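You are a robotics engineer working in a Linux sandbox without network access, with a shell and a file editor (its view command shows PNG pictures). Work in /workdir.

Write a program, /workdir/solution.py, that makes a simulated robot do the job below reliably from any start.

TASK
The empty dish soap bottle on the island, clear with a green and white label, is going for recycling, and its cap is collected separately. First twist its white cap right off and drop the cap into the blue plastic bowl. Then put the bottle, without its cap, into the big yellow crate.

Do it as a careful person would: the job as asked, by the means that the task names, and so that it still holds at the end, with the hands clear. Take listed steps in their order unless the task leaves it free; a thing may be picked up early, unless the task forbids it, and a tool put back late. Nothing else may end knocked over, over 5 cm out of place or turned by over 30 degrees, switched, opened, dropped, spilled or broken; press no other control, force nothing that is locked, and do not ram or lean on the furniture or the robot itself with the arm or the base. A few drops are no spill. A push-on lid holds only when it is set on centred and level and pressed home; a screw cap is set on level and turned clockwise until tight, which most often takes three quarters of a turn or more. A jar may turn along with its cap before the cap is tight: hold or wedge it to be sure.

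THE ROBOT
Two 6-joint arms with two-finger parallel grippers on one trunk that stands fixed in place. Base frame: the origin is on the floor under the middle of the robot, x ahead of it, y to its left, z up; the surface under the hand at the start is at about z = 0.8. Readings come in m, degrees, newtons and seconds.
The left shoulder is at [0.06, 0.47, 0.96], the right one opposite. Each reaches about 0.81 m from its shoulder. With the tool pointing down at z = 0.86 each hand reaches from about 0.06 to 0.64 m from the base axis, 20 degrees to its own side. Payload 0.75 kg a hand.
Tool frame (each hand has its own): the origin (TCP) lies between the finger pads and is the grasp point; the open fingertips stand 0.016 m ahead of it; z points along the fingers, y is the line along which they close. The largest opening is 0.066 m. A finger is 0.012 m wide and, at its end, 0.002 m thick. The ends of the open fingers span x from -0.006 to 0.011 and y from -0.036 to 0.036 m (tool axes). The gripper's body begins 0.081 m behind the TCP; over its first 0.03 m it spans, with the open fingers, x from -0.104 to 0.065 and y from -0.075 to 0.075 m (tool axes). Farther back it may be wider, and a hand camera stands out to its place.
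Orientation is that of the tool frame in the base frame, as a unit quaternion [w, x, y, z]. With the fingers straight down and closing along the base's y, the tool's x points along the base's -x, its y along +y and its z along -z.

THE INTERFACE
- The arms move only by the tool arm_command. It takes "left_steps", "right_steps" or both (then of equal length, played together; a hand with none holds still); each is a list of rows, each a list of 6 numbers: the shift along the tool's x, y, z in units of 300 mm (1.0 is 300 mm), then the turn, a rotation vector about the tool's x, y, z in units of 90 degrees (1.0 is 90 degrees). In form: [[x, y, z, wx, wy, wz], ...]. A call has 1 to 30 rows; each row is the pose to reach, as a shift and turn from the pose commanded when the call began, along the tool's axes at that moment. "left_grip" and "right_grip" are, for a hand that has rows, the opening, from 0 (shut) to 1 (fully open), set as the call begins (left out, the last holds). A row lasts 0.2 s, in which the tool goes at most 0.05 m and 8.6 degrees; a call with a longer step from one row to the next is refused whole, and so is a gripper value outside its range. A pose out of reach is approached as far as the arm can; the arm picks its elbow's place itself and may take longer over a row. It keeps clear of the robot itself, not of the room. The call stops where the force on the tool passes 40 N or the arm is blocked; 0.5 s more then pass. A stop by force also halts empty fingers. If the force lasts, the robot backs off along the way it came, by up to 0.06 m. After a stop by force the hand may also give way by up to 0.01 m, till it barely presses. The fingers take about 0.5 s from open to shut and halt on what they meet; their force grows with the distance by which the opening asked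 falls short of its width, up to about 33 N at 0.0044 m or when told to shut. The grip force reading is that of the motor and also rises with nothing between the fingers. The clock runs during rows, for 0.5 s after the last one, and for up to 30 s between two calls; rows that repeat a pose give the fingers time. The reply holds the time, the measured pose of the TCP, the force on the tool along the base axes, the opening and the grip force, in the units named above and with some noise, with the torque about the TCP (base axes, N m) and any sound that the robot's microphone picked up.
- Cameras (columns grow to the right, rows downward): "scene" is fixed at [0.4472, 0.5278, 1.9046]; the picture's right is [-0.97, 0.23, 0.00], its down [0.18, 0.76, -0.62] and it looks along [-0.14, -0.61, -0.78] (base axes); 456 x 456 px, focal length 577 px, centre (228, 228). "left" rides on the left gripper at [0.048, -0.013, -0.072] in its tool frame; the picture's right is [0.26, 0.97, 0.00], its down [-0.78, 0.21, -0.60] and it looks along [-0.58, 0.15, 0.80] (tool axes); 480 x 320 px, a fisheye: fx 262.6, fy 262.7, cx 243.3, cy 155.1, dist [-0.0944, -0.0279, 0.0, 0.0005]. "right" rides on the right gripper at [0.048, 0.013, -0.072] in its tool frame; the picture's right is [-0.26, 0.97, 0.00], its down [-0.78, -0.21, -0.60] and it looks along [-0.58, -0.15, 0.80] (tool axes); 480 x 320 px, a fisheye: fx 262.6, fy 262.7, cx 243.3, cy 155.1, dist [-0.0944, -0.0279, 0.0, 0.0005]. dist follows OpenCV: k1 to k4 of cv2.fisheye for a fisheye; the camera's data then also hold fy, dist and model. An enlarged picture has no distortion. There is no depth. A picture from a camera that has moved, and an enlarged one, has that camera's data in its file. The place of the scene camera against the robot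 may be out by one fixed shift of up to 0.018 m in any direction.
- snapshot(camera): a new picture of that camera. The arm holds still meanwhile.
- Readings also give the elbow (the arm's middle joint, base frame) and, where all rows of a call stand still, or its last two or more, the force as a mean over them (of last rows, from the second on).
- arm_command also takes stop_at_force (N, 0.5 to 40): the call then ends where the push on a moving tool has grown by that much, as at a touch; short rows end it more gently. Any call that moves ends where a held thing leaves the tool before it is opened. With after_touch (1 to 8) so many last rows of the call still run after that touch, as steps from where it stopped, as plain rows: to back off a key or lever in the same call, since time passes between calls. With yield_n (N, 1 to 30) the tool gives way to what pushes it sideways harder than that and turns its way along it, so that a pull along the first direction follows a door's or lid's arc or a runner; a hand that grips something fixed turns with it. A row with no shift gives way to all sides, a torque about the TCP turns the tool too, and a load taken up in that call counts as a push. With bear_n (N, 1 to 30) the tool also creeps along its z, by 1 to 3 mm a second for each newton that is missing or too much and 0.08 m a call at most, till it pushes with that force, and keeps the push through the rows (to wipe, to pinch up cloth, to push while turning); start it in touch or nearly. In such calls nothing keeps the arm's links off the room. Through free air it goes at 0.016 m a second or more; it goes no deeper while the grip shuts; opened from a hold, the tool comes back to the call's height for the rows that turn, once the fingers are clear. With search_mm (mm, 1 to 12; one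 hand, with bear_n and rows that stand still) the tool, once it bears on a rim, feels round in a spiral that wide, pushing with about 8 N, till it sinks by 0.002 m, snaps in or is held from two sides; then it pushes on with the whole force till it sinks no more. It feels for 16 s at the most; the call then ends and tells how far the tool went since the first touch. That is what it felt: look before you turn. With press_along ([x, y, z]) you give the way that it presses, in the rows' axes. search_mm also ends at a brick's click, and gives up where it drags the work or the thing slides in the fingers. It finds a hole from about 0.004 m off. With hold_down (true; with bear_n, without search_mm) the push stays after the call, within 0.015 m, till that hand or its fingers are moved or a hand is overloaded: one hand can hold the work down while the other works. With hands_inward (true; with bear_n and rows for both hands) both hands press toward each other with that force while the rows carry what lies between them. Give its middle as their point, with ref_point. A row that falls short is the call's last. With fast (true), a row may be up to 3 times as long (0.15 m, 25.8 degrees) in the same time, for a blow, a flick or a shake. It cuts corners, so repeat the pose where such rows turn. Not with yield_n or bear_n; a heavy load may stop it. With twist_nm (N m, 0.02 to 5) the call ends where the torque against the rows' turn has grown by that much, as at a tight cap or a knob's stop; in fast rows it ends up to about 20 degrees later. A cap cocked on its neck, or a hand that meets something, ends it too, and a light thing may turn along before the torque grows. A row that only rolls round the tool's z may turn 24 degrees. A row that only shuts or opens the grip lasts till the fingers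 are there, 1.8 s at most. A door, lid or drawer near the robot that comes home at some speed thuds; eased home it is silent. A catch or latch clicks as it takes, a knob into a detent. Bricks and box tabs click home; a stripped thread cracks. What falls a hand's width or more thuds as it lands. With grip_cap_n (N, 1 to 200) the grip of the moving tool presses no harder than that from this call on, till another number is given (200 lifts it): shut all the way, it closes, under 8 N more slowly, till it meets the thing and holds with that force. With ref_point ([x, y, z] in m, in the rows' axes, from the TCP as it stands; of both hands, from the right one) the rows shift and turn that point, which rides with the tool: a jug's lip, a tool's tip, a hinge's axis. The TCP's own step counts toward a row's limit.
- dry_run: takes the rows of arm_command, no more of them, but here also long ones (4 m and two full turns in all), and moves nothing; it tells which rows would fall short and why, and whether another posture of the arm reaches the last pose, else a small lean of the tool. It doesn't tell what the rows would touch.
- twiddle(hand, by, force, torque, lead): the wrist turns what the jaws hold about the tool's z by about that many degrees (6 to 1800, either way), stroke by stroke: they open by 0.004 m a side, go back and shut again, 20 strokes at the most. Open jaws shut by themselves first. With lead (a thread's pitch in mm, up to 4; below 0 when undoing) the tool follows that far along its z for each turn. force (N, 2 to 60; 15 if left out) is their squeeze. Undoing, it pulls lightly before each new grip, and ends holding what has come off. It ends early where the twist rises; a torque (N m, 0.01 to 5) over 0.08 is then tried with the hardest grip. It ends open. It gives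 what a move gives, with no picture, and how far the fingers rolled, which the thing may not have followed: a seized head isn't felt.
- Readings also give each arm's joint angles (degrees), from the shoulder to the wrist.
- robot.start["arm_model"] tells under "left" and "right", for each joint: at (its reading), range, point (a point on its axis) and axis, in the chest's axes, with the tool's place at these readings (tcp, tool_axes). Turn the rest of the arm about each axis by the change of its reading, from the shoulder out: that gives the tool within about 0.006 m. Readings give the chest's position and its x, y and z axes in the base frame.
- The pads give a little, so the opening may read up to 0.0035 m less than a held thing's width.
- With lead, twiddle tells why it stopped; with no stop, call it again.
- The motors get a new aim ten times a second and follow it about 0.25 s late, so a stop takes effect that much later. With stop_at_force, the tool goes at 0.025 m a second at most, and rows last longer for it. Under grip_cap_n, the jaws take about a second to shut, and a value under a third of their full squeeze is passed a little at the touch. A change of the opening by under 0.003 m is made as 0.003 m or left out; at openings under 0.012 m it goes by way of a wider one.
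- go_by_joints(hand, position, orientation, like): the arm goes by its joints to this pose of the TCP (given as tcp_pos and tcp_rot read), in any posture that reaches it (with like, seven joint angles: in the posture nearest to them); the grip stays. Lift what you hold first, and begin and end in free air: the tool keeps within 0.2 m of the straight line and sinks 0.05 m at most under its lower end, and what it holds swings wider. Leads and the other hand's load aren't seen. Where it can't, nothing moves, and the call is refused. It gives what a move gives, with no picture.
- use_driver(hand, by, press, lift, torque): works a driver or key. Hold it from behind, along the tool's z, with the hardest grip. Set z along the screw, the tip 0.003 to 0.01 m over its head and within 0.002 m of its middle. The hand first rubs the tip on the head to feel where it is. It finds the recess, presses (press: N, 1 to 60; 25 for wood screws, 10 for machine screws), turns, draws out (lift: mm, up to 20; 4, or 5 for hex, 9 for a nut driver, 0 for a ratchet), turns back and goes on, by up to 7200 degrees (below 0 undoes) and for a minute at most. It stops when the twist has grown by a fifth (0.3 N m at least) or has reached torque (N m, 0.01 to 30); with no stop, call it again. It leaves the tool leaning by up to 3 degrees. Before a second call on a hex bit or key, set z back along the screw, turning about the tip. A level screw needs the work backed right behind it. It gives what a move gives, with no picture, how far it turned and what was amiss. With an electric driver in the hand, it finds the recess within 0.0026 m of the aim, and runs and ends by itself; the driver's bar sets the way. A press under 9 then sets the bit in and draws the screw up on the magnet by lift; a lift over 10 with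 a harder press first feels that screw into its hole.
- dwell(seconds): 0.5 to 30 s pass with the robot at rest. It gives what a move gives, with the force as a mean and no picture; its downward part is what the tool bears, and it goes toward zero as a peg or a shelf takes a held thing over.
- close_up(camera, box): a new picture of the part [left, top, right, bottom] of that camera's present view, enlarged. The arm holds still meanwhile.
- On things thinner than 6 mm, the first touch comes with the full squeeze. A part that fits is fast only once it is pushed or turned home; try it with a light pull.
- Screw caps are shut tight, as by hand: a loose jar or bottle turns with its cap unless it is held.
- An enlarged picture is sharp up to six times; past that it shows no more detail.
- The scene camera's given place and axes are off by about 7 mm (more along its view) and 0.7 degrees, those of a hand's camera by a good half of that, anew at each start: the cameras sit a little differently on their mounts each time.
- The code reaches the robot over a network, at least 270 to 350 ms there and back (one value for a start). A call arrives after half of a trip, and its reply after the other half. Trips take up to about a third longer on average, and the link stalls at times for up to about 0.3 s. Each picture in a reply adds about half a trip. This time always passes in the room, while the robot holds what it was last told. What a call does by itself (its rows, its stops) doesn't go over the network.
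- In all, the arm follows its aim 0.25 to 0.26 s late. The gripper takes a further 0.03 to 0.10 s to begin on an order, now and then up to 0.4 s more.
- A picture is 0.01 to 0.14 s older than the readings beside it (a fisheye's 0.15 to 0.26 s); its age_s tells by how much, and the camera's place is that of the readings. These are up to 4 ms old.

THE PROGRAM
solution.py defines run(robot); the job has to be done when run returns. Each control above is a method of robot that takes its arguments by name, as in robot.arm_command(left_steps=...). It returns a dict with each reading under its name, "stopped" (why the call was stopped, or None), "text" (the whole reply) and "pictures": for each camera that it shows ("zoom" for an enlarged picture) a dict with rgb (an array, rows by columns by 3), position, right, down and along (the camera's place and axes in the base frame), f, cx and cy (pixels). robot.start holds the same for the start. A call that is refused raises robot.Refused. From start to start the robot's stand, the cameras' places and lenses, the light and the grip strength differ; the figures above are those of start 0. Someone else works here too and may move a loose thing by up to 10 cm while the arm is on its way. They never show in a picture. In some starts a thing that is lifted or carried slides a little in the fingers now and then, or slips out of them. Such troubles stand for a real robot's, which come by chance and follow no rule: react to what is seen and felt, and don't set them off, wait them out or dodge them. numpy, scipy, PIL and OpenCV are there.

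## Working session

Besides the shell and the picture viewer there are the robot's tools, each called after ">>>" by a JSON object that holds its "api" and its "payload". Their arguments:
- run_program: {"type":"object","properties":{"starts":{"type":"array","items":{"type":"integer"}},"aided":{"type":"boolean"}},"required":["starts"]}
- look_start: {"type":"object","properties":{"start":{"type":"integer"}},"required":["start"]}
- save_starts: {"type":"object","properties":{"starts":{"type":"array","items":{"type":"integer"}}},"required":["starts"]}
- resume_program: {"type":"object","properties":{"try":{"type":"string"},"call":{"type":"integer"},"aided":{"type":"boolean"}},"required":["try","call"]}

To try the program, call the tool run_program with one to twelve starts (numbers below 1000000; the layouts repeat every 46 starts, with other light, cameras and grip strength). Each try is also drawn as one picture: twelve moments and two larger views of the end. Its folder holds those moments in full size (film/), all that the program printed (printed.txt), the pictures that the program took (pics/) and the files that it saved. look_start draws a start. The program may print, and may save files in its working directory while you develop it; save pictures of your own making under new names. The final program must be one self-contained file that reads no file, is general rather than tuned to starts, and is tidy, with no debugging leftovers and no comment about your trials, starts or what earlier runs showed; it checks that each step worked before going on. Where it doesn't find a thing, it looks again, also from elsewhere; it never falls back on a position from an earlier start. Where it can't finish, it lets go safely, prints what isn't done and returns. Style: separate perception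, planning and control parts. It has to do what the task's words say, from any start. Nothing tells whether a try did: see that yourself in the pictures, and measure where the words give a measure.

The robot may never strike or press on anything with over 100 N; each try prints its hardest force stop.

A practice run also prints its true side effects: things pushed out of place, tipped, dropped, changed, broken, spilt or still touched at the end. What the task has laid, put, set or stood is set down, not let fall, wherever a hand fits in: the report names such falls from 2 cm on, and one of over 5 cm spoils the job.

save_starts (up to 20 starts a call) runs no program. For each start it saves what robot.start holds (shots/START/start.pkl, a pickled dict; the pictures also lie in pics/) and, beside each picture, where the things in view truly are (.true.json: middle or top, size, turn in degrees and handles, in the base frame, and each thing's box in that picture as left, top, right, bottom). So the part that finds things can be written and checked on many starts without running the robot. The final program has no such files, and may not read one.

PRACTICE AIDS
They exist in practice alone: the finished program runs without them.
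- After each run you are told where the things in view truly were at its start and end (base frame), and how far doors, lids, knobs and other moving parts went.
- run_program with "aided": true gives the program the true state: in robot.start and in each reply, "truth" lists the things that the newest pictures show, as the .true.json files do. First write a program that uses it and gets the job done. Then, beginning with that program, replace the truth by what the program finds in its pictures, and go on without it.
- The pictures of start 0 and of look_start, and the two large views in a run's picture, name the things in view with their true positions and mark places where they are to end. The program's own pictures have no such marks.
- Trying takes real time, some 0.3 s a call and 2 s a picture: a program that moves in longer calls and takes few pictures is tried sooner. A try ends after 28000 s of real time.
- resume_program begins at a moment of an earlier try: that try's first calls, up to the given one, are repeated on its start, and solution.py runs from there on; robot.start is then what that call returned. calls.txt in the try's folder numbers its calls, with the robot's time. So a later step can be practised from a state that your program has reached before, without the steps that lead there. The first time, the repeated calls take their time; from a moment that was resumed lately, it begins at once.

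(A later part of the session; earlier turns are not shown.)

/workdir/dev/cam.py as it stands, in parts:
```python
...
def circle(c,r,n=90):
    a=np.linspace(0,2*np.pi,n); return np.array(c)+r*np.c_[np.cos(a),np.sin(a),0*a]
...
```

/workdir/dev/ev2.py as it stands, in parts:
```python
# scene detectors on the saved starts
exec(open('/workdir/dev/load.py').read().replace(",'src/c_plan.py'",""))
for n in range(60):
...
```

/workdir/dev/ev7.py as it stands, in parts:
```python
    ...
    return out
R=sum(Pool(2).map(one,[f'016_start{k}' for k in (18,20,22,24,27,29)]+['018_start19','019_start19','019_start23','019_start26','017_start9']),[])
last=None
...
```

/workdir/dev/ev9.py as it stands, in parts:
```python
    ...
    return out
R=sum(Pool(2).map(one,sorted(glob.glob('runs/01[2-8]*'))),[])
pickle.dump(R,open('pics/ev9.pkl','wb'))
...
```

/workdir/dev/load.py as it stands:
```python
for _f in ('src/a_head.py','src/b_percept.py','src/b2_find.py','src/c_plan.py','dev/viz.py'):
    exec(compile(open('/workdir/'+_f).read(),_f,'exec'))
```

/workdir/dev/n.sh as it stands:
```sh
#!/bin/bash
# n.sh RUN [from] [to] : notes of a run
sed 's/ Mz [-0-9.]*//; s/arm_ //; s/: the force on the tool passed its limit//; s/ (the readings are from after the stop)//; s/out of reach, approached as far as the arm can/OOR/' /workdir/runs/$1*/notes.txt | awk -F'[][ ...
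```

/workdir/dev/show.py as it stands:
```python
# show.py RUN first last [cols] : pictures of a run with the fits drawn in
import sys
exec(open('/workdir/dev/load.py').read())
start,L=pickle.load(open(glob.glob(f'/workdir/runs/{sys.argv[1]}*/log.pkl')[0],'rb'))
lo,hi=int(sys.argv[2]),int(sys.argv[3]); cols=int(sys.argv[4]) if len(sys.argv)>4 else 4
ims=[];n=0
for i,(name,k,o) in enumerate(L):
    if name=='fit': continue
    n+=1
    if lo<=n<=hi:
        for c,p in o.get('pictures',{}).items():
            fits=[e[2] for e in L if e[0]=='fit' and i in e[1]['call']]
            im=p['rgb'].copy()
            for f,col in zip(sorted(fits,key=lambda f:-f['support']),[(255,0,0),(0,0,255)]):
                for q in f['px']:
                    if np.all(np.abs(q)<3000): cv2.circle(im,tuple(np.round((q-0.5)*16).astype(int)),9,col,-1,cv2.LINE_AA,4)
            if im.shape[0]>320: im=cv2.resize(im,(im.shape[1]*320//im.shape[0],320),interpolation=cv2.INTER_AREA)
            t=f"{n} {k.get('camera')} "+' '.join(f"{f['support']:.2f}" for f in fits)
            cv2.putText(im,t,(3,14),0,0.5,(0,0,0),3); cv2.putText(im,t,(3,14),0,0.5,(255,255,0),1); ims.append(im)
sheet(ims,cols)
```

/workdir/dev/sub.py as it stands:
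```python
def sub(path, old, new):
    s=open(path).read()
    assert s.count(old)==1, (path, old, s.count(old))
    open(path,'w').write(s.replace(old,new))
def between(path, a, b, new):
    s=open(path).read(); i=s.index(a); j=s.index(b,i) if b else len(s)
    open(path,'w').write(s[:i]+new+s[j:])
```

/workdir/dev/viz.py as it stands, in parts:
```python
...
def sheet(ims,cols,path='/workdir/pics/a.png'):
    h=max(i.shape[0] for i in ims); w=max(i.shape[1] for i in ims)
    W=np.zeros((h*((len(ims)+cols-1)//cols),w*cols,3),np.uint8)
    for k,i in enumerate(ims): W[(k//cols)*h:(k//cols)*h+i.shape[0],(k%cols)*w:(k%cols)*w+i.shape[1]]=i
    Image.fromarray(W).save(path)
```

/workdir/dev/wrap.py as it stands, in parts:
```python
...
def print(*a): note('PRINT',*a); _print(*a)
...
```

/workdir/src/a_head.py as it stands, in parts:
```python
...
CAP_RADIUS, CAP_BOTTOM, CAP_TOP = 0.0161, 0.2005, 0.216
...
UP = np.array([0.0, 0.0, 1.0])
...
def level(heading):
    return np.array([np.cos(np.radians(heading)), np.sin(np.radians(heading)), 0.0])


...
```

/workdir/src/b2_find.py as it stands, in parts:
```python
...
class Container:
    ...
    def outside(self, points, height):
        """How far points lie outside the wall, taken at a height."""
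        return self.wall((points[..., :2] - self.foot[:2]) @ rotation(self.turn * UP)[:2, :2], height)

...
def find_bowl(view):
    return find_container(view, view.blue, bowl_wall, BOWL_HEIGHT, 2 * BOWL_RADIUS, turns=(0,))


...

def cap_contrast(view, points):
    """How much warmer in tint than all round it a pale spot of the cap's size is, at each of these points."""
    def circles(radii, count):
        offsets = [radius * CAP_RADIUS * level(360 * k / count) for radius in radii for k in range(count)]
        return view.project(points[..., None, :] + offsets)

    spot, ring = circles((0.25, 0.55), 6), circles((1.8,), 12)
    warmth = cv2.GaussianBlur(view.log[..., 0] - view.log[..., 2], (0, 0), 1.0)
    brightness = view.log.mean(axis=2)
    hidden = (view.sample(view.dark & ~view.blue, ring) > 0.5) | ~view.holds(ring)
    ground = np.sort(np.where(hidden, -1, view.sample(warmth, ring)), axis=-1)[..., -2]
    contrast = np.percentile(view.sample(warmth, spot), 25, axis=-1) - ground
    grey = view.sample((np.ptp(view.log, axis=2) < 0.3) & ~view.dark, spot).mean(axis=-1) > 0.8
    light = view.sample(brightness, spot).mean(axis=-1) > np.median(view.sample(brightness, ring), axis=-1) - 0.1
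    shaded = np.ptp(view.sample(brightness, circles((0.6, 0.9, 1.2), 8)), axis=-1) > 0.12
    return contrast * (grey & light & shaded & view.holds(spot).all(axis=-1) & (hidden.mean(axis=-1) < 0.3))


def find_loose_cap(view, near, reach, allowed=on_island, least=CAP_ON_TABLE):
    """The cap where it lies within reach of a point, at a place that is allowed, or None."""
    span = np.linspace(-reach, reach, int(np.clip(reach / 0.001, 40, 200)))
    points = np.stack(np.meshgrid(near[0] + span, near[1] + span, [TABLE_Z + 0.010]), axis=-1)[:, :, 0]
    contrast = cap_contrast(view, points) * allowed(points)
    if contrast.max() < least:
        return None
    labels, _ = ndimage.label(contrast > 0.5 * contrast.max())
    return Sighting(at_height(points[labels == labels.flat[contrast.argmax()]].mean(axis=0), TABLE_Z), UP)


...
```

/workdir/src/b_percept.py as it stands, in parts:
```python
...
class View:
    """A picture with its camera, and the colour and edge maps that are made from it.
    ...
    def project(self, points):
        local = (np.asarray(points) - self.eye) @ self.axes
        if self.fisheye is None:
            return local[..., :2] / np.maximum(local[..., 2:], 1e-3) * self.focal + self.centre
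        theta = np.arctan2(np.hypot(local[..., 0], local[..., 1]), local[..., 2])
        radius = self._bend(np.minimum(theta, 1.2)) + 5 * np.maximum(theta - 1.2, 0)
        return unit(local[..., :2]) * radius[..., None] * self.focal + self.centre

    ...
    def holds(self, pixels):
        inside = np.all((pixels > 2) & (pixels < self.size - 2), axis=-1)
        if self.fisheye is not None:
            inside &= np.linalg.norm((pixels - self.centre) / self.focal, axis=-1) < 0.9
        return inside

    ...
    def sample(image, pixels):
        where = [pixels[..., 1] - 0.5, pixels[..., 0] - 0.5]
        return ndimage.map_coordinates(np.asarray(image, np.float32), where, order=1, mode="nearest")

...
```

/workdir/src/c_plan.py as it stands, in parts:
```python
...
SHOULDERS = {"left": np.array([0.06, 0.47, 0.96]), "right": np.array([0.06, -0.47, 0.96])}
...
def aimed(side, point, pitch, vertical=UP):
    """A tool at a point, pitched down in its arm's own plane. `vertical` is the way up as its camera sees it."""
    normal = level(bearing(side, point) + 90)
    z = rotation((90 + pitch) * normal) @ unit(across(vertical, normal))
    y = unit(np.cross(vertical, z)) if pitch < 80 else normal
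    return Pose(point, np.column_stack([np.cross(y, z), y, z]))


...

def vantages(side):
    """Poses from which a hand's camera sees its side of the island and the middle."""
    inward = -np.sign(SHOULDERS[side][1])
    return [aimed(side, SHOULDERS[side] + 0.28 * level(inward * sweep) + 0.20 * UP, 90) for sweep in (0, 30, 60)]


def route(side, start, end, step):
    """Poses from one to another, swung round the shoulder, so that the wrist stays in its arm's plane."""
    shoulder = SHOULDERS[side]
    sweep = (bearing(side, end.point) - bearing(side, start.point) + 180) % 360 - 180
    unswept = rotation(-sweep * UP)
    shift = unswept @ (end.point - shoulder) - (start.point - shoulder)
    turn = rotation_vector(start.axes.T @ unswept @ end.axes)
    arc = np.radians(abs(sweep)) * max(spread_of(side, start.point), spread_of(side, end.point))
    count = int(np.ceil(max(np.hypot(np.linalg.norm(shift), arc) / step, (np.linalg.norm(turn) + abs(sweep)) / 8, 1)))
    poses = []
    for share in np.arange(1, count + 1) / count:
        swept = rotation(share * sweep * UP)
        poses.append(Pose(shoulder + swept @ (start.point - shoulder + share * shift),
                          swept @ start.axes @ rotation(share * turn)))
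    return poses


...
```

```bash
cd /workdir && python3 dev/sum.py 021; python3 - <<'EOF'
exec(open('/workdir/dev/load.py').read())
ims=[]
for st in (28,30,31,32):
    s,L=pickle.load(open(f'runs/021_start{st}/log.pkl','rb')); C=[e for e in L if e[0]!='fit']
    z=[i for i,e in enumerate(C) if e[0]=='close_up'][1]
    r=[i for i in range(z) if 'right' in C[i][2].get('pictures',{})][-1]; l=[i for i in range(z) if 'left' in C[i][2].get('pictures',{})][-1]
    im=C[z][2]['pictures']['zoom']['rgb']; im=(255*(im/255.)**.6).astype(np.uint8)
    ims+=[cv2.resize(im,(480,480))[80:400],C[r][2]['pictures']['right']['rgb'],C[l][2]['pictures']['left']['rgb']]
sheet(ims,3)
EOF
W=170 dev/n.sh 021_start31 5 45 | grep -v " T "
```

```text
021_start28 88c minsup capp0.59,capp0.65,capp0.69 w[31, 53] F27
021_start30 90c minsup capp0.57,capp0.59,capp0.66 w[30, 53] F29
021_start31 93c minsup open0.60,capp0.65,capp0.68 w[30, 54] F33
021_start32 90c minsup capp0.57,capp0.59,uppe0.61 w[30, 53] F26
[5] l t=8.1 n 18  [0.2891, 0.0706, 1.0329] F [0.6, -2.9, 7.0] w 0.066 0.0 q [60, -4, 110, -1, 32, 0]  
[6]    fit capped_bottle at [ 0.3688 -0.1034  0.9384] moved [-10.4 -18.3  13.4] axis [1.1 3.6] sup 0.83 tool [-79.1 -17.5 197.4]
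[7] go_b l t=11.8 n 0  [0.3111, 0.0049, 0.946] F [3.5, -4.2, 5.3] w 0.066 0.1 q [62, 22, 125, 0, -52, 2]  
[8]    fit capped_bottle at [ 0.3722 -0.0968  0.9373] moved [ 3.4  6.5 -1.1] axis [0.9 2.4] sup 0.81 tool [ -1.8   5.2 119.9]
[9] l t=14.0 n 2  [0.3205, -0.0118, 0.9399] F [-7.5, 11.0, 4.5] w 0.066 0.1 q [62, 25, 121, 0, -50, 2]  
[10] l t=15.2 n 2  [0.3354, -0.0274, 0.946] F [-7.2, 12.0, 3.1] w 0.066 0.0 q [61, 26, 116, 0, -47, 2]  
[11]    fit capped_bottle at [ 0.3727 -0.0986  0.9371] moved [ 0.5 -1.8 -0.2] axis [0.9 2.7] sup 0.88 tool [ 1.4 -1.8 81.2]
[12] l t=17.3 n 2  [0.3463, -0.0463, 0.9424] F [-8.3, 13.2, 3.1] w 0.066 0.0 q [61, 30, 111, 0, -45, 2]  
[13] l t=18.3 n 1  [0.3512, -0.0602, 0.9394] F [-7.1, 13.6, 5.1] w 0.066 0.1 q [61, 32, 107, 0, -44, 2]  
[14]    fit capped_bottle at [ 0.3718 -0.0987  0.9362] moved [-0.9 -0.1 -0.8] axis [1.1 2.6] sup 0.81 tool [-0.6 -0.2 43.7]
[15] l t=20.4 n 2  [0.3613, -0.0816, 0.9373] F [-9.0, 14.6, 4.3] w 0.066 0.0 q [61, 35, 101, 0, -40, 2]  
[16] l t=21.5 n 1  [0.3703, -0.0947, 0.9364] F [-6.9, 15.0, 4.5] w 0.066 0.0 q [61, 38, 97, 0, -39, 2]  
[17]    fit capped_bottle at [ 0.3715 -0.0982  0.9352] moved [-0.3  0.5 -1. ] axis [1.  2.5] sup 0.89 tool [ 1.6 -0.7  3.7]
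[18] l t=24.2 n 1 {'left_grip': 0.0} [0.3711, -0.096, 0.9366] F [-7.3, 10.2, 2.2] w 0.053 32.8 q [61, 38, 96, 0, -39, 2]  
[19] r t=26.6 n 7  [0.3438, -0.1329, 1.0991] F [-9.8, -12.3, -8.2] w 0.066 0.1 q [50, 18, 58, 0, 104, 0]  
[20]    fit capped_bottle at [ 0.3728 -0.1039  1.0156] moved [ 1.6 -5.  -0.4] axis [-2.4  1.2] sup 0.74 tool [-41.2  -4.   83.4]
[21] r t=28.9 n 2  [0.3599, -0.1155, 1.075] F [-14.2, -18.9, -10.7] w 0.066 0.0 q [50, 22, 56, -2, 101, 0]  
[22] r t=30.2 n 2  [0.371, -0.1015, 1.0574] F [-15.7, -19.0, -9.6] w 0.066 0.1 q [51, 26, 54, -2, 100, 0]  
[23]    fit capped_bottle at [ 0.373  -0.1033  1.0156] moved [ 0.2  0.6 -0. ] axis [-3.7  1. ] sup 0.69 tool [ 1.1 -1.7 41.8]
[24] r t=32.4 n 2  [0.3753, -0.0988, 1.0284] F [10.5, 13.1, 7.0] w 0.066 0.1 q [51, 26, 59, -3, 94, 1]  
[25] r t=33.6 n 1  [0.3737, -0.1024, 1.0074] F [14.9, 19.0, 6.6] w 0.066 0.1 q [51, 25, 65, -4, 90, 2]  
[26]    fit capped_bottle at [ 0.373  -0.1013  1.0137] moved [-0.   2.1 -1.9] axis [-3.   2.1] sup 0.68 tool [-0.9  0.2 -6.6]
[27] r t=36.4 n 5  [0.374, -0.1008, 1.0224] F [12.0, 14.9, 7.3] w 0.066 0.0 q [51, 25, 62, -4, 92, 2]  
[28]    fit capped_bottle at [ 0.3738 -0.1019  1.0133] moved [ 0.8 -0.6 -0.4] axis [-3.2  2.3] sup 0.68 tool [ 0.7 -0.6  8.6]
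[29] r t=38.9 n 4  [0.3719, -0.1022, 1.0182] F [10.2, 12.1, 6.7] w 0.066 0.0 q [51, 25, 63, -4, 92, 2]  
[30]    fit capped_bottle at [ 0.3735 -0.1015  1.0134] moved [-0.3  0.4  0.1] axis [-2.8  2.2] sup 0.69 tool [-1.8 -1.7  4.7]
[31] r t=41.0 n 1 {'right_grip': 0.0} [0.3718, -0.1025, 1.0176] F [4.9, 6.8, 2.6] w 0.0303 33.6 q [51, 25, 63, -4, 92, 2]  
[34] r t=45.3 n 11  [0.3722, -0.1019, 1.0193] F [-0.2, -1.4, -2.5] w 0.0302 33.4 q [51, 25, 63, -4, 91, -158]  
[35] r t=46.6 n 1 {'right_grip': 0.66} [0.3716, -0.1024, 1.0196] F [-0.2, -0.6, -1.8] w 0.0432 0.0 q [51, 25, 63, -4, 92, -159]  
[36] r t=50.2 n 14  [0.3716, -0.1025, 1.0193] F [2.9, 3.3, 1.4] w 0.0432 0.0 q [51, 25, 63, -4, 92, 161]  
[37] r t=51.4 n 1 {'right_grip': 0.0} [0.3718, -0.1024, 1.0192] F [14.4, 17.9, 12.4] w 0.0302 33.1 q [51, 25, 63, -4, 91, 161]  
[38] r t=56.7 n 22  [0.3702, -0.1032, 1.0228] F [-8.3, -9.8, -7.6] w 0.0302 32.9 q [51, 25, 63, -4, 92, -158]  
[39]    fit label_outline at [ 0.3722 -0.1026  0.9317] moved [ 0.8 -4.2  1.5] axis [1.3 3.1] sup 0.83 tool [5.  0.4 5.6]
[40] r t=59.0 n 4  [0.3698, -0.1037, 1.0336] F [-10.3, -13.6, -10.2] w 0.0302 32.4 q [51, 25, 60, -4, 94, -159]  
[41]    fit label_outline at [ 0.3722 -0.1026  0.9317] moved [ 0.9 -4.2  1.5] axis [1.5 3. ] sup 0.83 tool [5.1 0.3 5.6]
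[42] r t=61.1 n 3  [0.3691, -0.1036, 1.0601] F [-15.2, -19.3, -11.4] w 0.0302 33.3 q [51, 25, 55, -4, 99, -159]  
[43] r t=62.6 n 3  [0.3473, -0.1291, 1.0744] F [14.7, 18.5, 8.5] w 0.0302 32.8 q [50, 19, 62, 0, 101, -160]  
[44] r t=65.0 n 8  [0.3458, -0.1309, 1.0736] F [9.0, 10.0, 1.0] w 0.0302 32.4 q [50, 19, 62, 0, 101, -1]  
[45] l t=66.2 n 1 {'left_grip': 1.0} [0.3717, -0.0974, 0.9369] F [0.1, 2.6, 2.8] w 0.066 0.1 q [61, 38, 96, 0, -39, 2]  
```

View /workdir/pics/a.png

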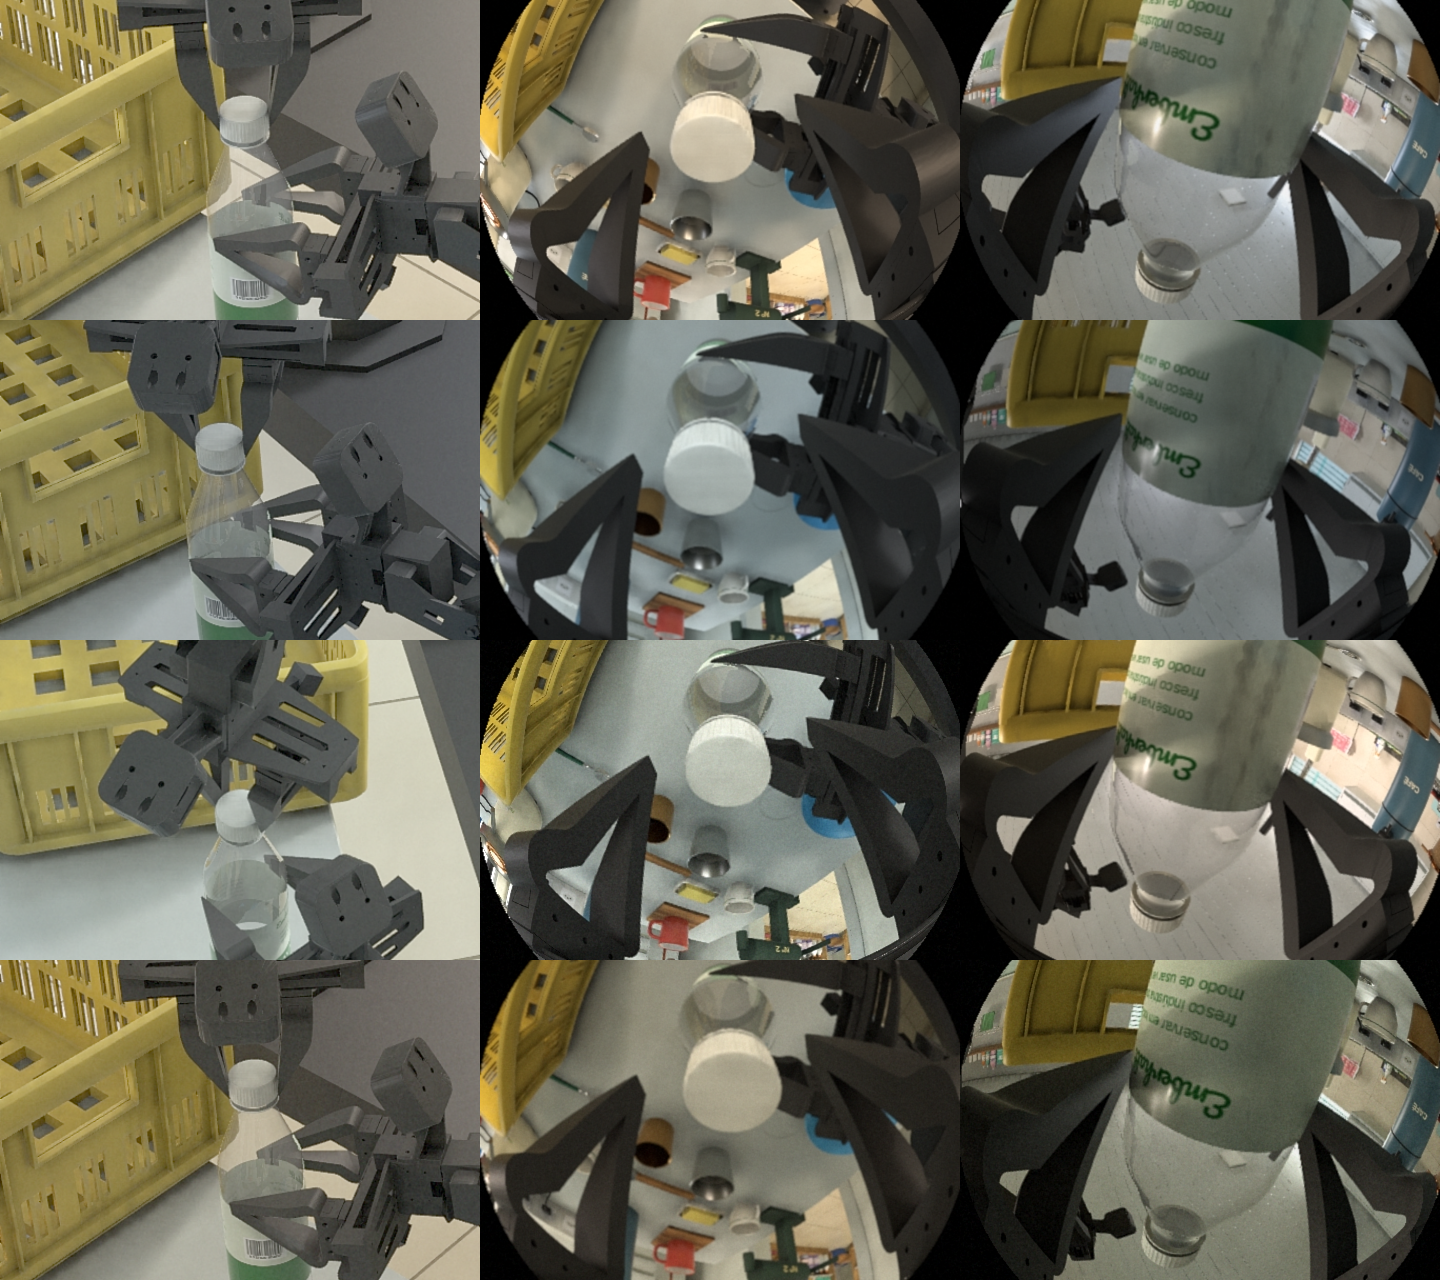

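```bash
cd /workdir && W=150 dev/n.sh 020_start23 61 104 | grep -v " fit "; python3 dev/show.py 020_start23 64 98 4
```

```text
[61]    find_loose_cap None
[62] r t=99.0 n 2  [0.3193, -0.471, 1.158] F [1.4, -0.7, -7.3] w 0.0659 0.0 q [0, -22, 94, 0, 99, 0]  
[63] l t=100.2 n 2  [0.3183, 0.4697, 1.1617] F [-0.9, 1.7, -2.2] w 0.0659 0.0 q [0, -23, 93, 0, 99, 0]  
[64]    find_bowl (array([0.3888, 0.1088]), 3, '', '')
[65]    find_loose_cap None
[66]    find_loose_cap None
[67] r t=103.5 n 2  [0.3347, -0.4708, 1.166] F [-10.6, 0.6, -11.8] w 0.0659 0.1 q [0, -14, 84, 0, 108, 0]  
[69] r t=105.8 n 5  [0.3044, -0.3317, 1.1599] F [-7.4, -4.5, -9.0] w 0.0659 0.0 q [30, -12, 84, 0, 109, 0]  
[71] r t=108.1 n 5  [0.2015, -0.224, 1.157] F [5.2, 8.6, 10.2] w 0.0659 0.1 q [60, -11, 84, 0, 108, 0]  
[73] r t=111.5 n 10  [0.3232, -0.4695, 1.1552] F [12.3, 0.1, 10.8] w 0.0659 0.1 q [-1, -21, 94, 1, 99, -1]  
[73]    find_bowl None
[73]    find_loose_cap None
[73]    find_bowl None
[73]    find_loose_cap None
[73]    find_bowl (array([0.4017, 0.1256]), 2, '', '')
[73]    find_loose_cap None
[73]    find_loose_cap None
[74] l t=114.3 n 2  [0.3384, 0.4701, 1.1607] F [-10.8, -0.8, -13.5] w 0.0659 0.0 q [0, -13, 84, 0, 108, 0]  
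[76] l t=116.6 n 5  [0.3033, 0.3316, 1.1607] F [-11.8, 6.8, -12.9] w 0.0659 0.1 q [30, -12, 84, 0, 109, 0]  
[78] l t=119.1 n 5  [0.1998, 0.2279, 1.1611] F [-0.4, 3.7, -0.7] w 0.0659 0.1 q [60, -12, 84, 0, 109, 0]  
[80] l t=122.4 n 10  [0.3252, 0.4672, 1.1551] F [11.2, -0.1, 11.2] w 0.0659 0.0 q [0, -21, 93, 0, 99, 0]  
[80]    find_bowl (array([0.4027, 0.0956]), 11, '', '')
[80]    find_loose_cap None
[80]    find_loose_cap None
[80]    find_bowl (array([0.3882, 0.1017]), -5, '', '')
[80]    find_loose_cap None
[80]    find_loose_cap None
[80]    find_bowl (array([0.378 , 0.1127]), -3, '', '')
[80]    find_loose_cap None
[80]    find_loose_cap (array([0.5181, 0.0049]), 0, array([0., 0., 1.]), False)
[81] r t=125.5 n 2  [0.321, -0.4699, 1.1567] F [4.1, -1.4, -5.5] w 0.0659 0.0 q [0, -22, 94, 0, 99, 0]  
[82] l t=129.9 n 18  [0.4789, 0.0472, 1.0747] F [-18.7, 18.7, -12.0] w 0.0659 0.1 q [46, 30, 49, -1, 72, 0]  
[83] l t=131.9 n 6  [0.4869, 0.0357, 0.9811] F [3.8, -3.6, 6.8] w 0.0659 0.0 q [46, 32, 64, -1, 54, 0]  
[84] l t=133.6 n 4  [0.4877, 0.0331, 0.9057] F [2.7, -3.2, 6.2] w 0.0659 0.0 q [46, 36, 71, 0, 43, 0]  
[85]    find_loose_cap (array([ 0.527 , -0.0102]), 0, array([0., 0., 1.]), False)
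[86] l t=135.3 n 2  [0.501, 0.0191, 0.8767] F [-17.8, 18.5, -0.2] w 0.0659 0.0 q [46, 42, 65, 0, 43, 0]  
[87] l t=136.7 n 2  [0.5137, 0.0046, 0.8668] F [-10.7, 12.7, 3.0] w 0.0659 0.0 q [46, 48, 58, 0, 45, 0]  
[88]    find_loose_cap (array([ 0.5278, -0.0107]), 0, array([0., 0., 1.]), False)
[89] l t=138.2 n 1  [0.521, -0.0033, 0.8518] F [-20.3, 21.8, 0.2] w 0.0659 0.0 q [46, 51, 54, 0, 45, 0]  
[90] l t=139.3 n 1  [0.5251, -0.0077, 0.8398] F [-20.9, 22.1, 0.8] w 0.0659 0.1 q [46, 54, 51, 0, 45, 0]  
[91]    find_loose_cap (array([ 0.5332, -0.0067]), 0, array([0., 0., 1.]), False)
[92] l t=140.8 n 1  [0.527, -0.0092, 0.8356] F [1.8, -1.0, 5.1] w 0.0659 0.0 q [46, 54, 51, -1, 44, 1]  
[93] l t=141.9 n 1  [0.5253, -0.0085, 0.8298] F [3.6, -4.1, 4.7] w 0.0659 0.0 q [46, 55, 51, 0, 44, 1]  
[94] l t=143.3 n 3  [0.5245, -0.0078, 0.823] F [3.9, -5.0, 5.0] w 0.0659 0.1 q [46, 55, 52, 0, 43, 1]  
[95] l t=144.8 n 3  [0.5249, -0.0083, 0.8225] F [8.3, -7.1, 14.4] w 0.0655 0.0 q [46, 55, 52, 0, 43, 0]  
[96] l t=146.2 n 1 {'left_grip': 0.0} [0.5194, -0.0152, 0.8216] F [-3.8, -0.1, 8.0] w 0.025 32.7 q [46, 55, 52, 1, 42, 0]  
[97] l t=148.2 n 6  [0.5203, -0.0045, 0.8585] F [-1.7, 1.5, -9.4] w 0.0246 33.0 q [46, 53, 47, 0, 53, 0]  
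[98] l t=149.7 n 3  [0.5215, -0.0153, 0.9064] F [23.7, -23.4, -0.1] w 0.0242 33.1 q [46, 50, 46, 0, 53, 0]  
[99] l t=153.7 n 16  [0.3046, 0.1982, 1.0432] F [8.4, -8.4, 5.8] w 0.0242 33.8 q [48, -9, 105, 0, 67, 0]  
[100]      T left cap [0.317, 0.185, 1.026] 169
[100]    find_bowl (array([0.3858, 0.1096]), 0, '', '')
[101] l t=156.0 n 4  [0.3722, 0.125, 0.9685] F [-11.3, 11.0, -2.4] w 0.0242 32.5 q [48, 10, 98, 0, 52, 0]  
[102] l t=157.4 n 3  [0.3788, 0.1175, 0.9249] F [2.1, -1.9, 6.9] w 0.0242 33.1 q [48, 14, 100, 0, 44, 0]  
[103] l t=158.8 n 3  [0.3776, 0.1212, 0.8842] F [2.5, -1.8, 6.8] w 0.0242 32.8 q [48, 18, 104, 0, 38, 0]  
[104]      T left cap [0.389, 0.106, 0.868] 172
[104]    find_bowl (array([0.3886, 0.1113]), 15, '', '')
```

View /workdir/pics/a.png

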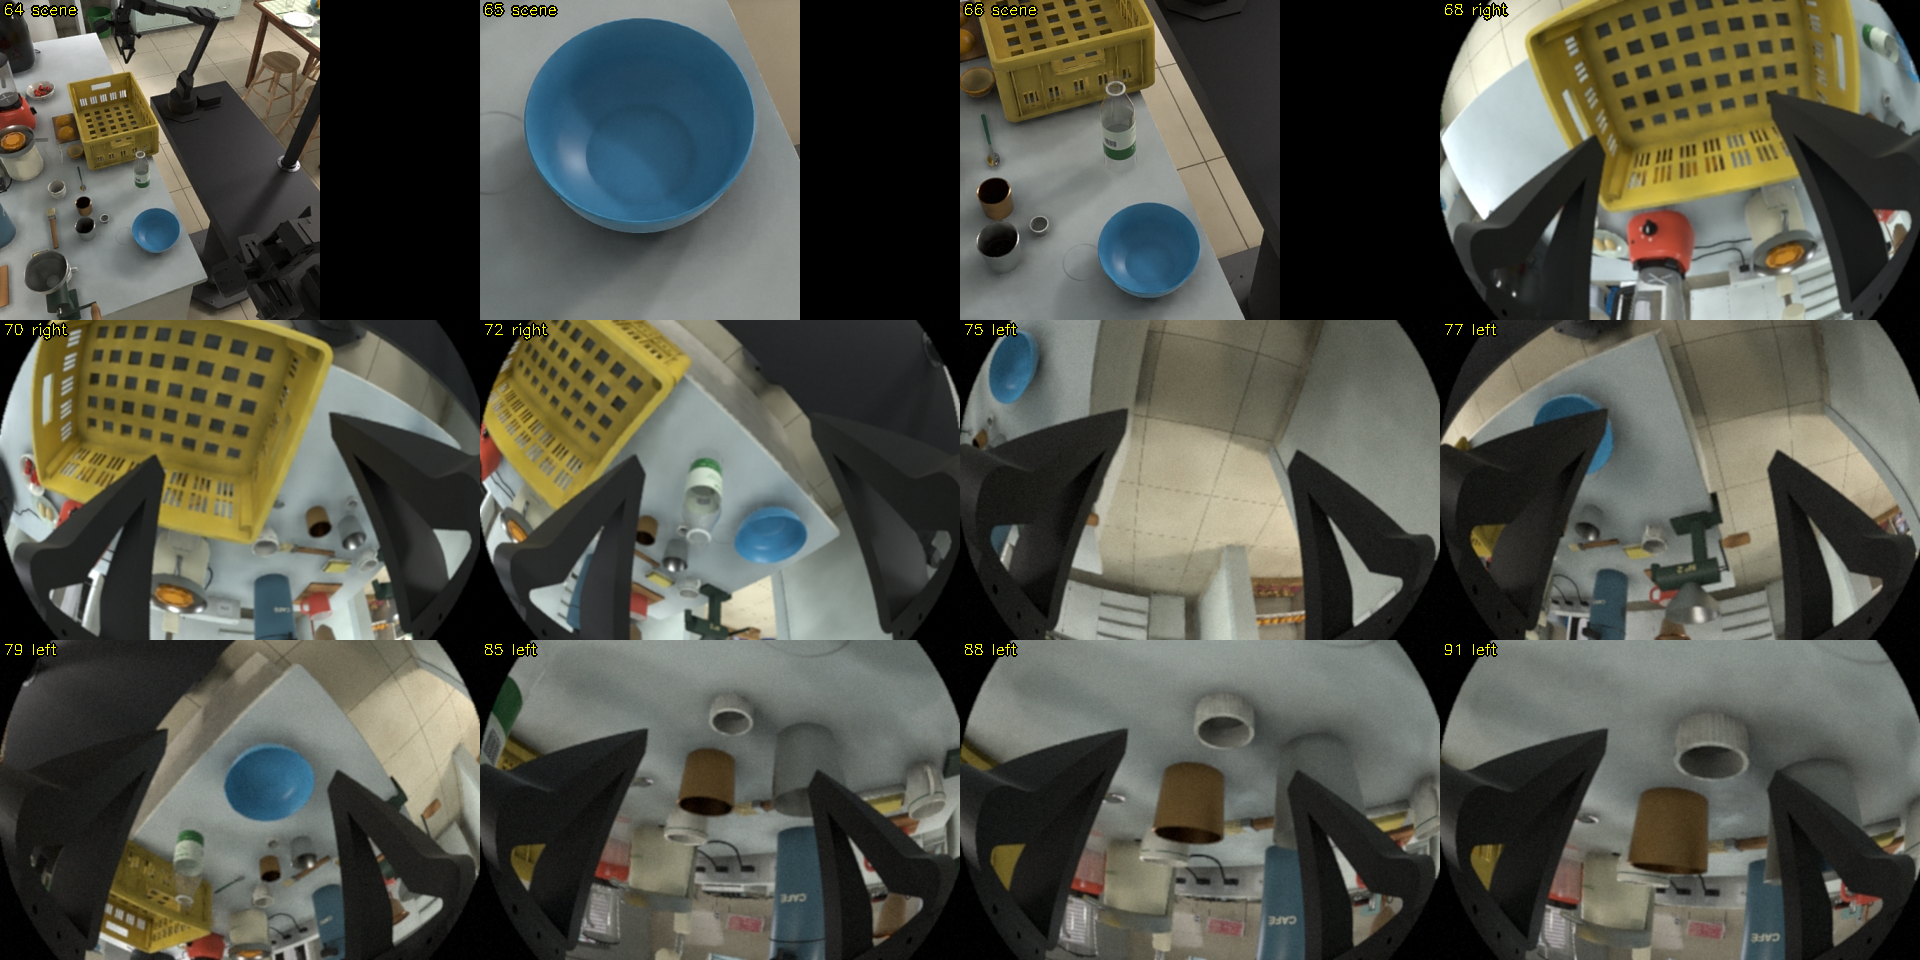

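```bash
cd /workdir && W=150 dev/n.sh 020_start23 104 135 | grep -v " fit "; cat > dev/ev10.py <<'EOF'
exec(open('/workdir/dev/load.py').read())
ims=[]
for a in sys.argv[1:]:
    d,i=a.split(':'); i=int(i)
    s,L=pickle.load(open(f'runs/{d}/log.pkl','rb')); C=[e for e in L if e[0]!='fit']
    v=View(list(C[i-1][2]['pictures'].values())[0]); b=find_bowl(v)
    span=np.linspace(-.08,.08,80); pts=np.stack(np.meshgrid(b.foot[0]+span,b.foot[1]+span,[.81]),axis=-1)[:,:,0]
    con=cap_contrast(v,pts)*(b.outside(pts,.015)<0); q=pts.reshape(-1,3)[con.argmax()]
    im=v.rgb.copy(); print(a,con.max())
    for k in range(12): cv2.circle(im,tuple(v.project(q+1.8*CAP_RADIUS*level(30*k)).astype(int)),1,(255,0,0),-1)
    u=v.project(b.foot+.03*UP); ims.append(cv2.resize(cv2.getRectSubPix(im,(200,200),tuple(map(float,u))),(400,400)))
sheet(ims,4)
EOF
python3 dev/ev10.py 020_start23:107 015_start5:54 017_start19:57
```

```text
[104]      T left cap [0.389, 0.106, 0.868] 172
[104]    find_bowl (array([0.3886, 0.1113]), 15, '', '')
[105] l t=161.1 n 1 {'left_grip': 1.0} [0.377, 0.121, 0.8819] F [-0.2, 0.3, 2.6] w 0.0659 0.1 q [48, 18, 104, 0, 38, 0]  
[106] l t=163.3 n 7  [0.3078, 0.1968, 1.0227] F [9.9, -10.5, 2.4] w 0.0659 0.0 q [48, -7, 106, 0, 67, 0]  
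[107]      T left cap [0.385, 0.108, 0.815] 180
[107]    find_bowl (array([0.3857, 0.1104]), 2, '', '')
[107]    find_loose_cap None
[107] PRINT Setback: the cap isn't to be seen in the bowl.
[108] r t=165.0 n 1 {'right_grip': 1.0} [0.3184, -0.4695, 1.1616] F [3.2, 0.5, 1.4] w 0.0659 0.0 q [0, -23, 94, 0, 99, 0]  
[109] r t=166.3 n 2  [0.3186, -0.4694, 1.1616] F [-3.3, 0.6, -3.9] w 0.0659 0.1 q [0, -23, 94, 0, 99, 0]  
[110] l t=167.3 n 1 {'left_grip': 1.0} [0.306, 0.1984, 1.0227] F [8.9, -9.3, 0.9] w 0.0659 0.0 q [48, -7, 106, 0, 67, 0]  
[111] l t=169.3 n 6  [0.2921, 0.2131, 1.0942] F [0.0, -0.9, -9.7] w 0.0659 0.1 q [48, -11, 96, 0, 81, 0]  
[112] l t=172.2 n 10  [0.3186, 0.471, 1.1594] F [1.9, -0.8, -9.4] w 0.0659 0.2 q [-2, -22, 94, 2, 99, -2]  
[113]    find_bowl (array([0.3885, 0.1086]), 1, '', '')
[115]    find_bottle (array([ 0.3688, -0.1124]), 0, array([0., 0., 1.]), False)
[116]    find_bowl (array([0.3886, 0.1086]), 0, '', '')
[117]    find_loose_cap None
[118]    find_loose_cap None
[119] r t=177.8 n 2  [0.3188, -0.4707, 1.1623] F [1.7, -1.7, 7.0] w 0.0659 0.0 q [0, -23, 93, 0, 99, 0]  
[120] l t=179.0 n 2  [0.3187, 0.471, 1.1619] F [1.5, 1.5, -0.5] w 0.0659 0.1 q [0, -22, 93, 0, 99, 0]  
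[121]    find_bowl (array([0.3886, 0.1086]), 10, '', '')
[122]    find_loose_cap None
[123]    find_loose_cap None
[124] r t=182.2 n 2  [0.3384, -0.4706, 1.1575] F [-11.3, -0.4, -12.0] w 0.0659 0.1 q [0, -12, 85, 0, 108, 0]  
[126] r t=184.5 n 5  [0.3029, -0.3304, 1.1609] F [-4.9, -3.2, -5.8] w 0.0659 0.1 q [30, -12, 83, 0, 109, 0]  
[128] r t=186.8 n 5  [0.2031, -0.2264, 1.158] F [6.1, 8.8, 9.9] w 0.0659 0.1 q [60, -11, 84, 0, 109, 0]  
[130] r t=190.2 n 10  [0.3209, -0.4689, 1.1554] F [12.4, 0.3, 11.5] w 0.0659 0.1 q [-1, -22, 94, 2, 99, -2]  
[130]    find_bowl None
[130]    find_loose_cap None
[130]    find_bowl None
[130]    find_loose_cap None
[130]    find_bowl (array([0.4029, 0.1256]), 5, '', '')
[130]    find_loose_cap (array([0.4077, 0.1392]), 0, array([0., 0., 1.]), False)
[132]    find_bottle (array([ 0.3687, -0.1123]), 0, array([0., 0., 1.]), False)
[133]    find_crate (array([ 0.3991, -0.4658]), 0, '', '')
[134] r t=196.8 n 11  [0.3246, -0.1717, 1.0941] F [-8.0, -11.0, -8.7] w 0.0659 0.0 q [49, -2, 87, -1, 80, 1]  Traceback (most recent call last):
  File "/workdir/dev/ev10.py", line 3, in <module>
    for a in sys.argv[1:]:
             ^^^
NameError: name 'sys' is not defined. Did you forget to import 'sys'?
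```

View /workdir/pics/a.png

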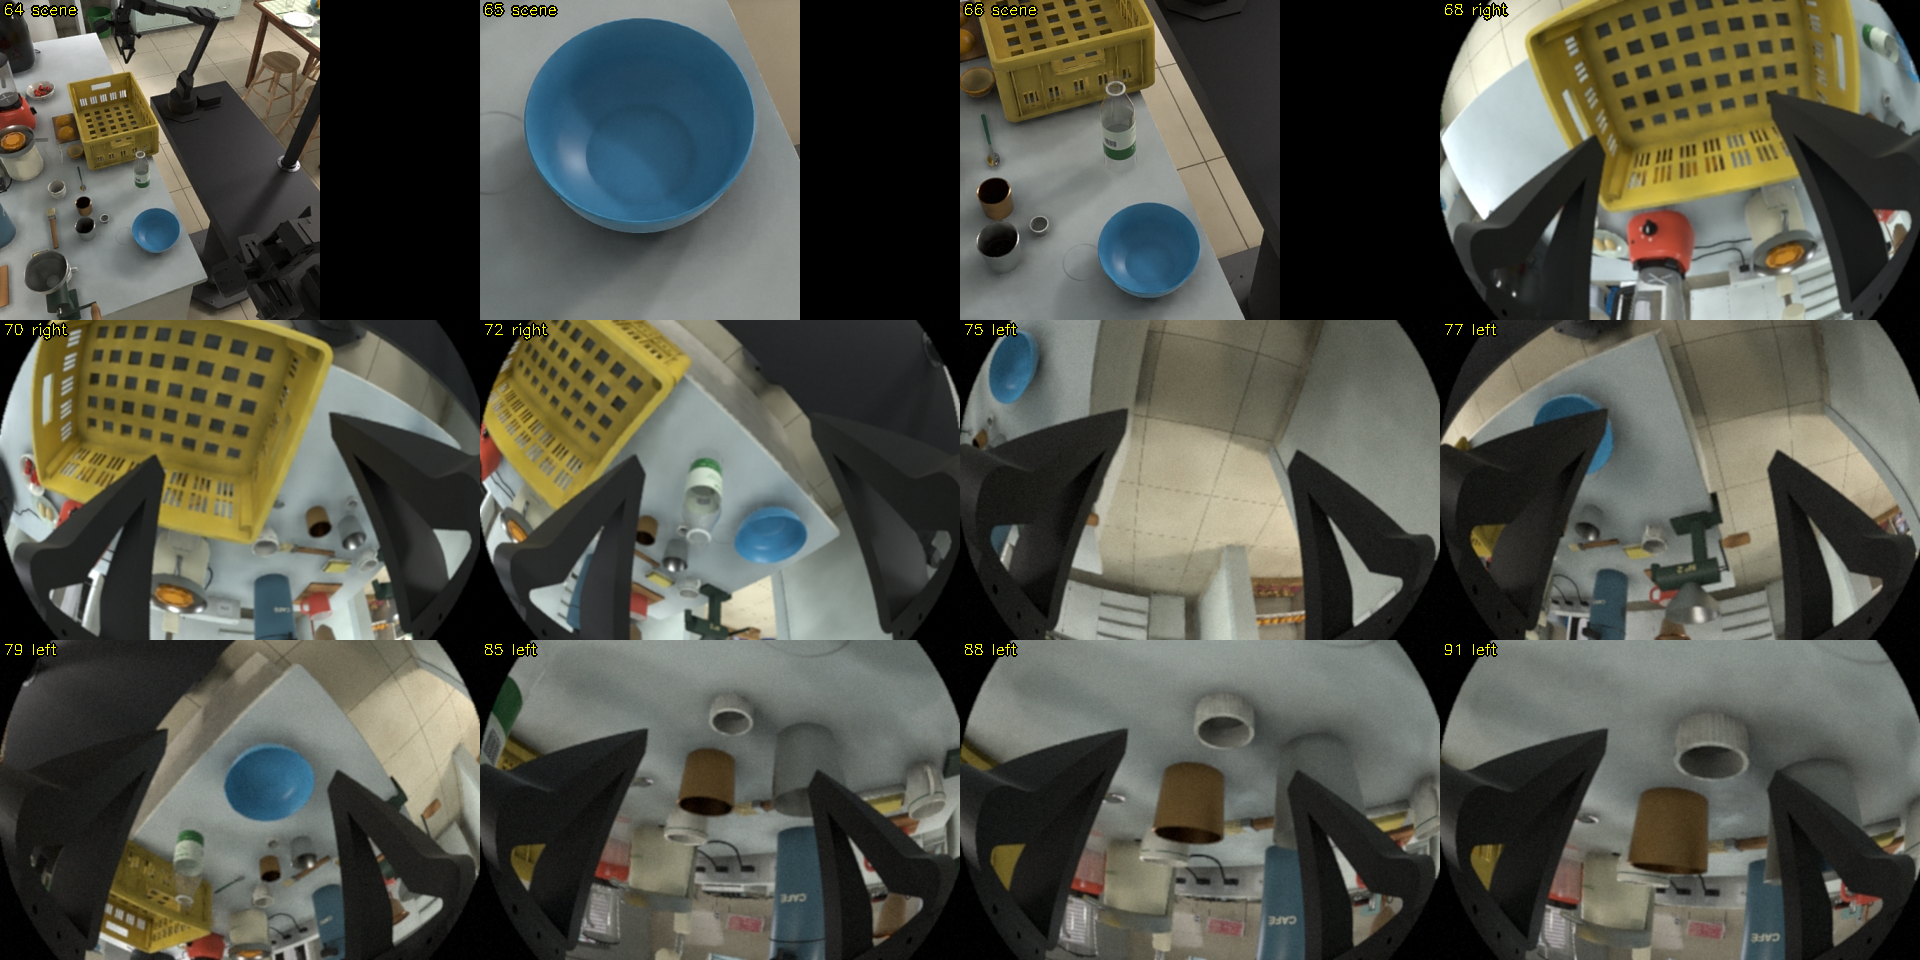

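```bash
cd /workdir && python3 - <<'EOF'
exec(open('dev/sub.py').read())
between('src/b2_find.py','def cap_contrast(','def find_loose_cap(','''def cap_contrast(view, points):
    """How much warmer in tint than all round it a spot of the cap's size is, at each of these points.

    The spot has to look like a white thing as well: grey all over, light somewhere, and shaded somewhere.
    """
    def circles(radii, count):
        offsets = [radius * CAP_RADIUS * level(360 * k / count) for radius in radii for k in range(count)]
        return view.project(points[..., None, :] + offsets)

    spot, rim, ring = circles((0.25, 0.55), 6), circles((0.6, 0.9, 1.2), 8), circles((1.8,), 12)
    warmth = cv2.GaussianBlur(view.log[..., 0] - view.log[..., 2], (0, 0), 1.0)
    brightness, grey = view.log.mean(axis=2), np.ptp(view.log, axis=2) < 0.3
    hidden = (view.sample(view.dark & ~view.blue, ring) > 0.5) | ~view.holds(ring)
    ground = np.sort(np.where(hidden, -1, view.sample(warmth, ring)), axis=-1)[..., -2]
    lightest = view.sample(brightness * (grey & ~view.dark), rim).max(axis=-1)
    return (np.percentile(view.sample(warmth, spot), 25, axis=-1) - ground) * (
        view.holds(spot).all(axis=-1) & (hidden.mean(axis=-1) < 0.3) & (view.sample(grey, spot).mean(axis=-1) > 0.8)
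        & (lightest > np.median(view.sample(brightness, ring), axis=-1) - 0.03)
        & (np.ptp(view.sample(brightness, rim), axis=-1) > 0.12))


''')
between('src/c_plan.py','def vantages(','def route(','''def vantages(side):
    """Poses from which a hand's camera sees its side of the island and the middle."""
    inward = -np.sign(SHOULDERS[side][1])
    return [aimed(side, SHOULDERS[side] + spread * level(inward * sweep) + 0.20 * UP, 90)
            for sweep, spread in ((0, 0.22), (35, 0.30), (60, 0.28), (50, 0.42))]


''')
sub('dev/ev9.py',"runs/01[2-8]*","runs/0[12]*")
sub('dev/ev7.py',"'017_start9'","'017_start9','020_start19','020_start23'")
EOF
sed -i '1i import sys' dev/ev10.py; python3 dev/ev10.py 020_start23:107 015_start5:54 017_start19:57 018_start19:67;  python3 dev/ev9.py; python3 dev/ev7.py;  python3 - <<'EOF'
import pickle
R=pickle.load(open('/workdir/pics/ev9.pkl','rb'))
seen=set()
for r in R:
    if r[2] in('right','left') and r[3] and r[0] not in seen: seen.add(r[0]); print(r[0][-11:].replace('_start','/'),round(r[5],2),end=' | ')
EOF
```

```text
020_start23:107 0.736938
015_start5:54 0.75860393
017_start19:57 0.7574564
018_start19:67 0.5808443
scene true 101 [0.   0.   0.51 0.61 0.78] radius [0.013 0.019 0.03 ]
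   false 224 [('s/010_start1', 1, 0.22, 0.053, -0.17), ('s/013_start1', 1, 0.22, 0.053, -0.17), ('s/010_start1', 101, 0.22, 0.053, -0.14), ('s/013_start1', 46, 0.22, 0.053, -0.16), ('s/013_start5', 39, 0.21, 0.05, -0.14)]
zoom true 7 [0.   0.   0.17 0.74 0.8 ] radius [0.014 0.015 0.016]
   false 34 [('/019_start19', 63, 0.4, 0.051, -0.14), ('/018_start19', 62, 0.39, 0.051, -0.14), ('/020_start19', 61, 0.39, 0.051, -0.14), ('/020_start19', 66, 0.38, 0.051, -0.14), ('/019_start19', 67, 0.37, 0.051, -0.14)]
right true 209 [0.   0.   0.45 0.68 0.84] radius [0.03  0.045 0.052]
   false 88 [('/018_start19', 67, 0.58, 0.016, 0.17), ('/020_start19', 99, 0.38, 0.052, 0.18), ('/018_start19', 76, 0.32, 0.051, 0.17), ('/018_start21', 18, 0.25, 0.04, 0.01), ('/019_start19', 99, 0.21, 0.052, 0.15)]
left true 12 [0.57 0.63 0.7  0.73 0.77] radius [0.025 0.028 0.029]
   false 27 [('/020_start23', 77, 0.12, 0.046, 0.13), ('/019_start23', 79, 0.11, 0.052, 0.13), ('/019_start19', 76, -0.0, 0.113, 0.09), ('/019_start19', 78, -0.0, 0.113, 0.11), ('/019_start19', 80, -0.0, 0.113, 0.11)]

016_start18 s-0.000 r-0.000 r-0.000 r-0.000
016_start20 s0.050 r0.000 r0.051 r-0.000
016_start22 s-0.000 r0.000 r0.002 r-0.000
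016_start29 s0.002 r-0.000 r0.074 r0.075
018_start19 s0.024 s0.024 s0.023 s0.025 s0.028 r-0.000
019_start19 s0.012 s0.017 s0.018 s0.016 r0.000 r-0.000 r-0.000 l-0.000 l-0.000 l-0.000 s0.021 s0.015 r-0.000
019_start23 s0.036 s0.039 s0.039 s0.036 r0.039 r0.031 r-0.000 l0.032 l-0.000 l0.034 s0.037 s0.038 r-0.000
019_start26 s0.599 s0.596 r0.005
017_start9 s0.000 s0.000 r-0.000
020_start19 s0.037 s0.044 s0.046 s0.053 r0.000 r-0.000 r-0.000 l0.006 l-0.000 l0.004 s0.048 s0.040 r-0.000
020_start23 s0.709 s0.702 s0.707 s0.711 r0.000 r0.000 r0.468 s0.720 s0.712 r-0.000
false 102 [('020_start23', 129, 'r', 0.487, [0.41, 0.15]), ('018_start19', 67, 'r', 0.422, [0.41, 0.11]), ('020_start23', 77, 'l', 0.114, [0.39, 0.15]), ('019_start23', 79, 'l', 0.096, [0.39, 0.16]), ('016_start29', 50, 'r', 0.074, [0.32, 0.06]), ('020_start23', 64, 's', 0.058, [0.54, -0.03]), ('020_start23', 57, 's', 0.057, [0.54, -0.03]), ('019_start19', 80, 'l', 0.055, [0.48, 0.2]), ('020_start23', 59, 's', 0.054, [0.54, -0.03]), ('020_start23', 56, 's', 0.053, [0.54, -0.02])]
/010/0 0.68 | /010/2 0.74 | /011/2 0.72 | /012/0 0.43 | /013/1 0.8 | /013/4 0.67 | /013/6 0.83 | 014/10 0.8 | 014/11 0.78 | 014/12 -0.0 | 014/13 0.74 | 014/14 0.79 | 014/15 0.84 | 014/16 0.78 | 014/17 0.8 | /014/7 0.8 | /014/8 0.82 | /014/9 0.1 | /015/5 0.76 | /015/7 0.8 | /015/9 0.74 | 016/20 -0.0 | 017/19 0.76 | 017/21 0.69 | /017/9 0.75 | 018/21 0.71 | 018/23 0.77 | /018/9 0.72 | 019/21 0.69 | 019/26 0.77 | /019/9 0.74 | 020/23 0.74 | 021/28 0.78 | 021/30 0.72 | 021/31 0.77 | 021/32 0.77 | 
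```

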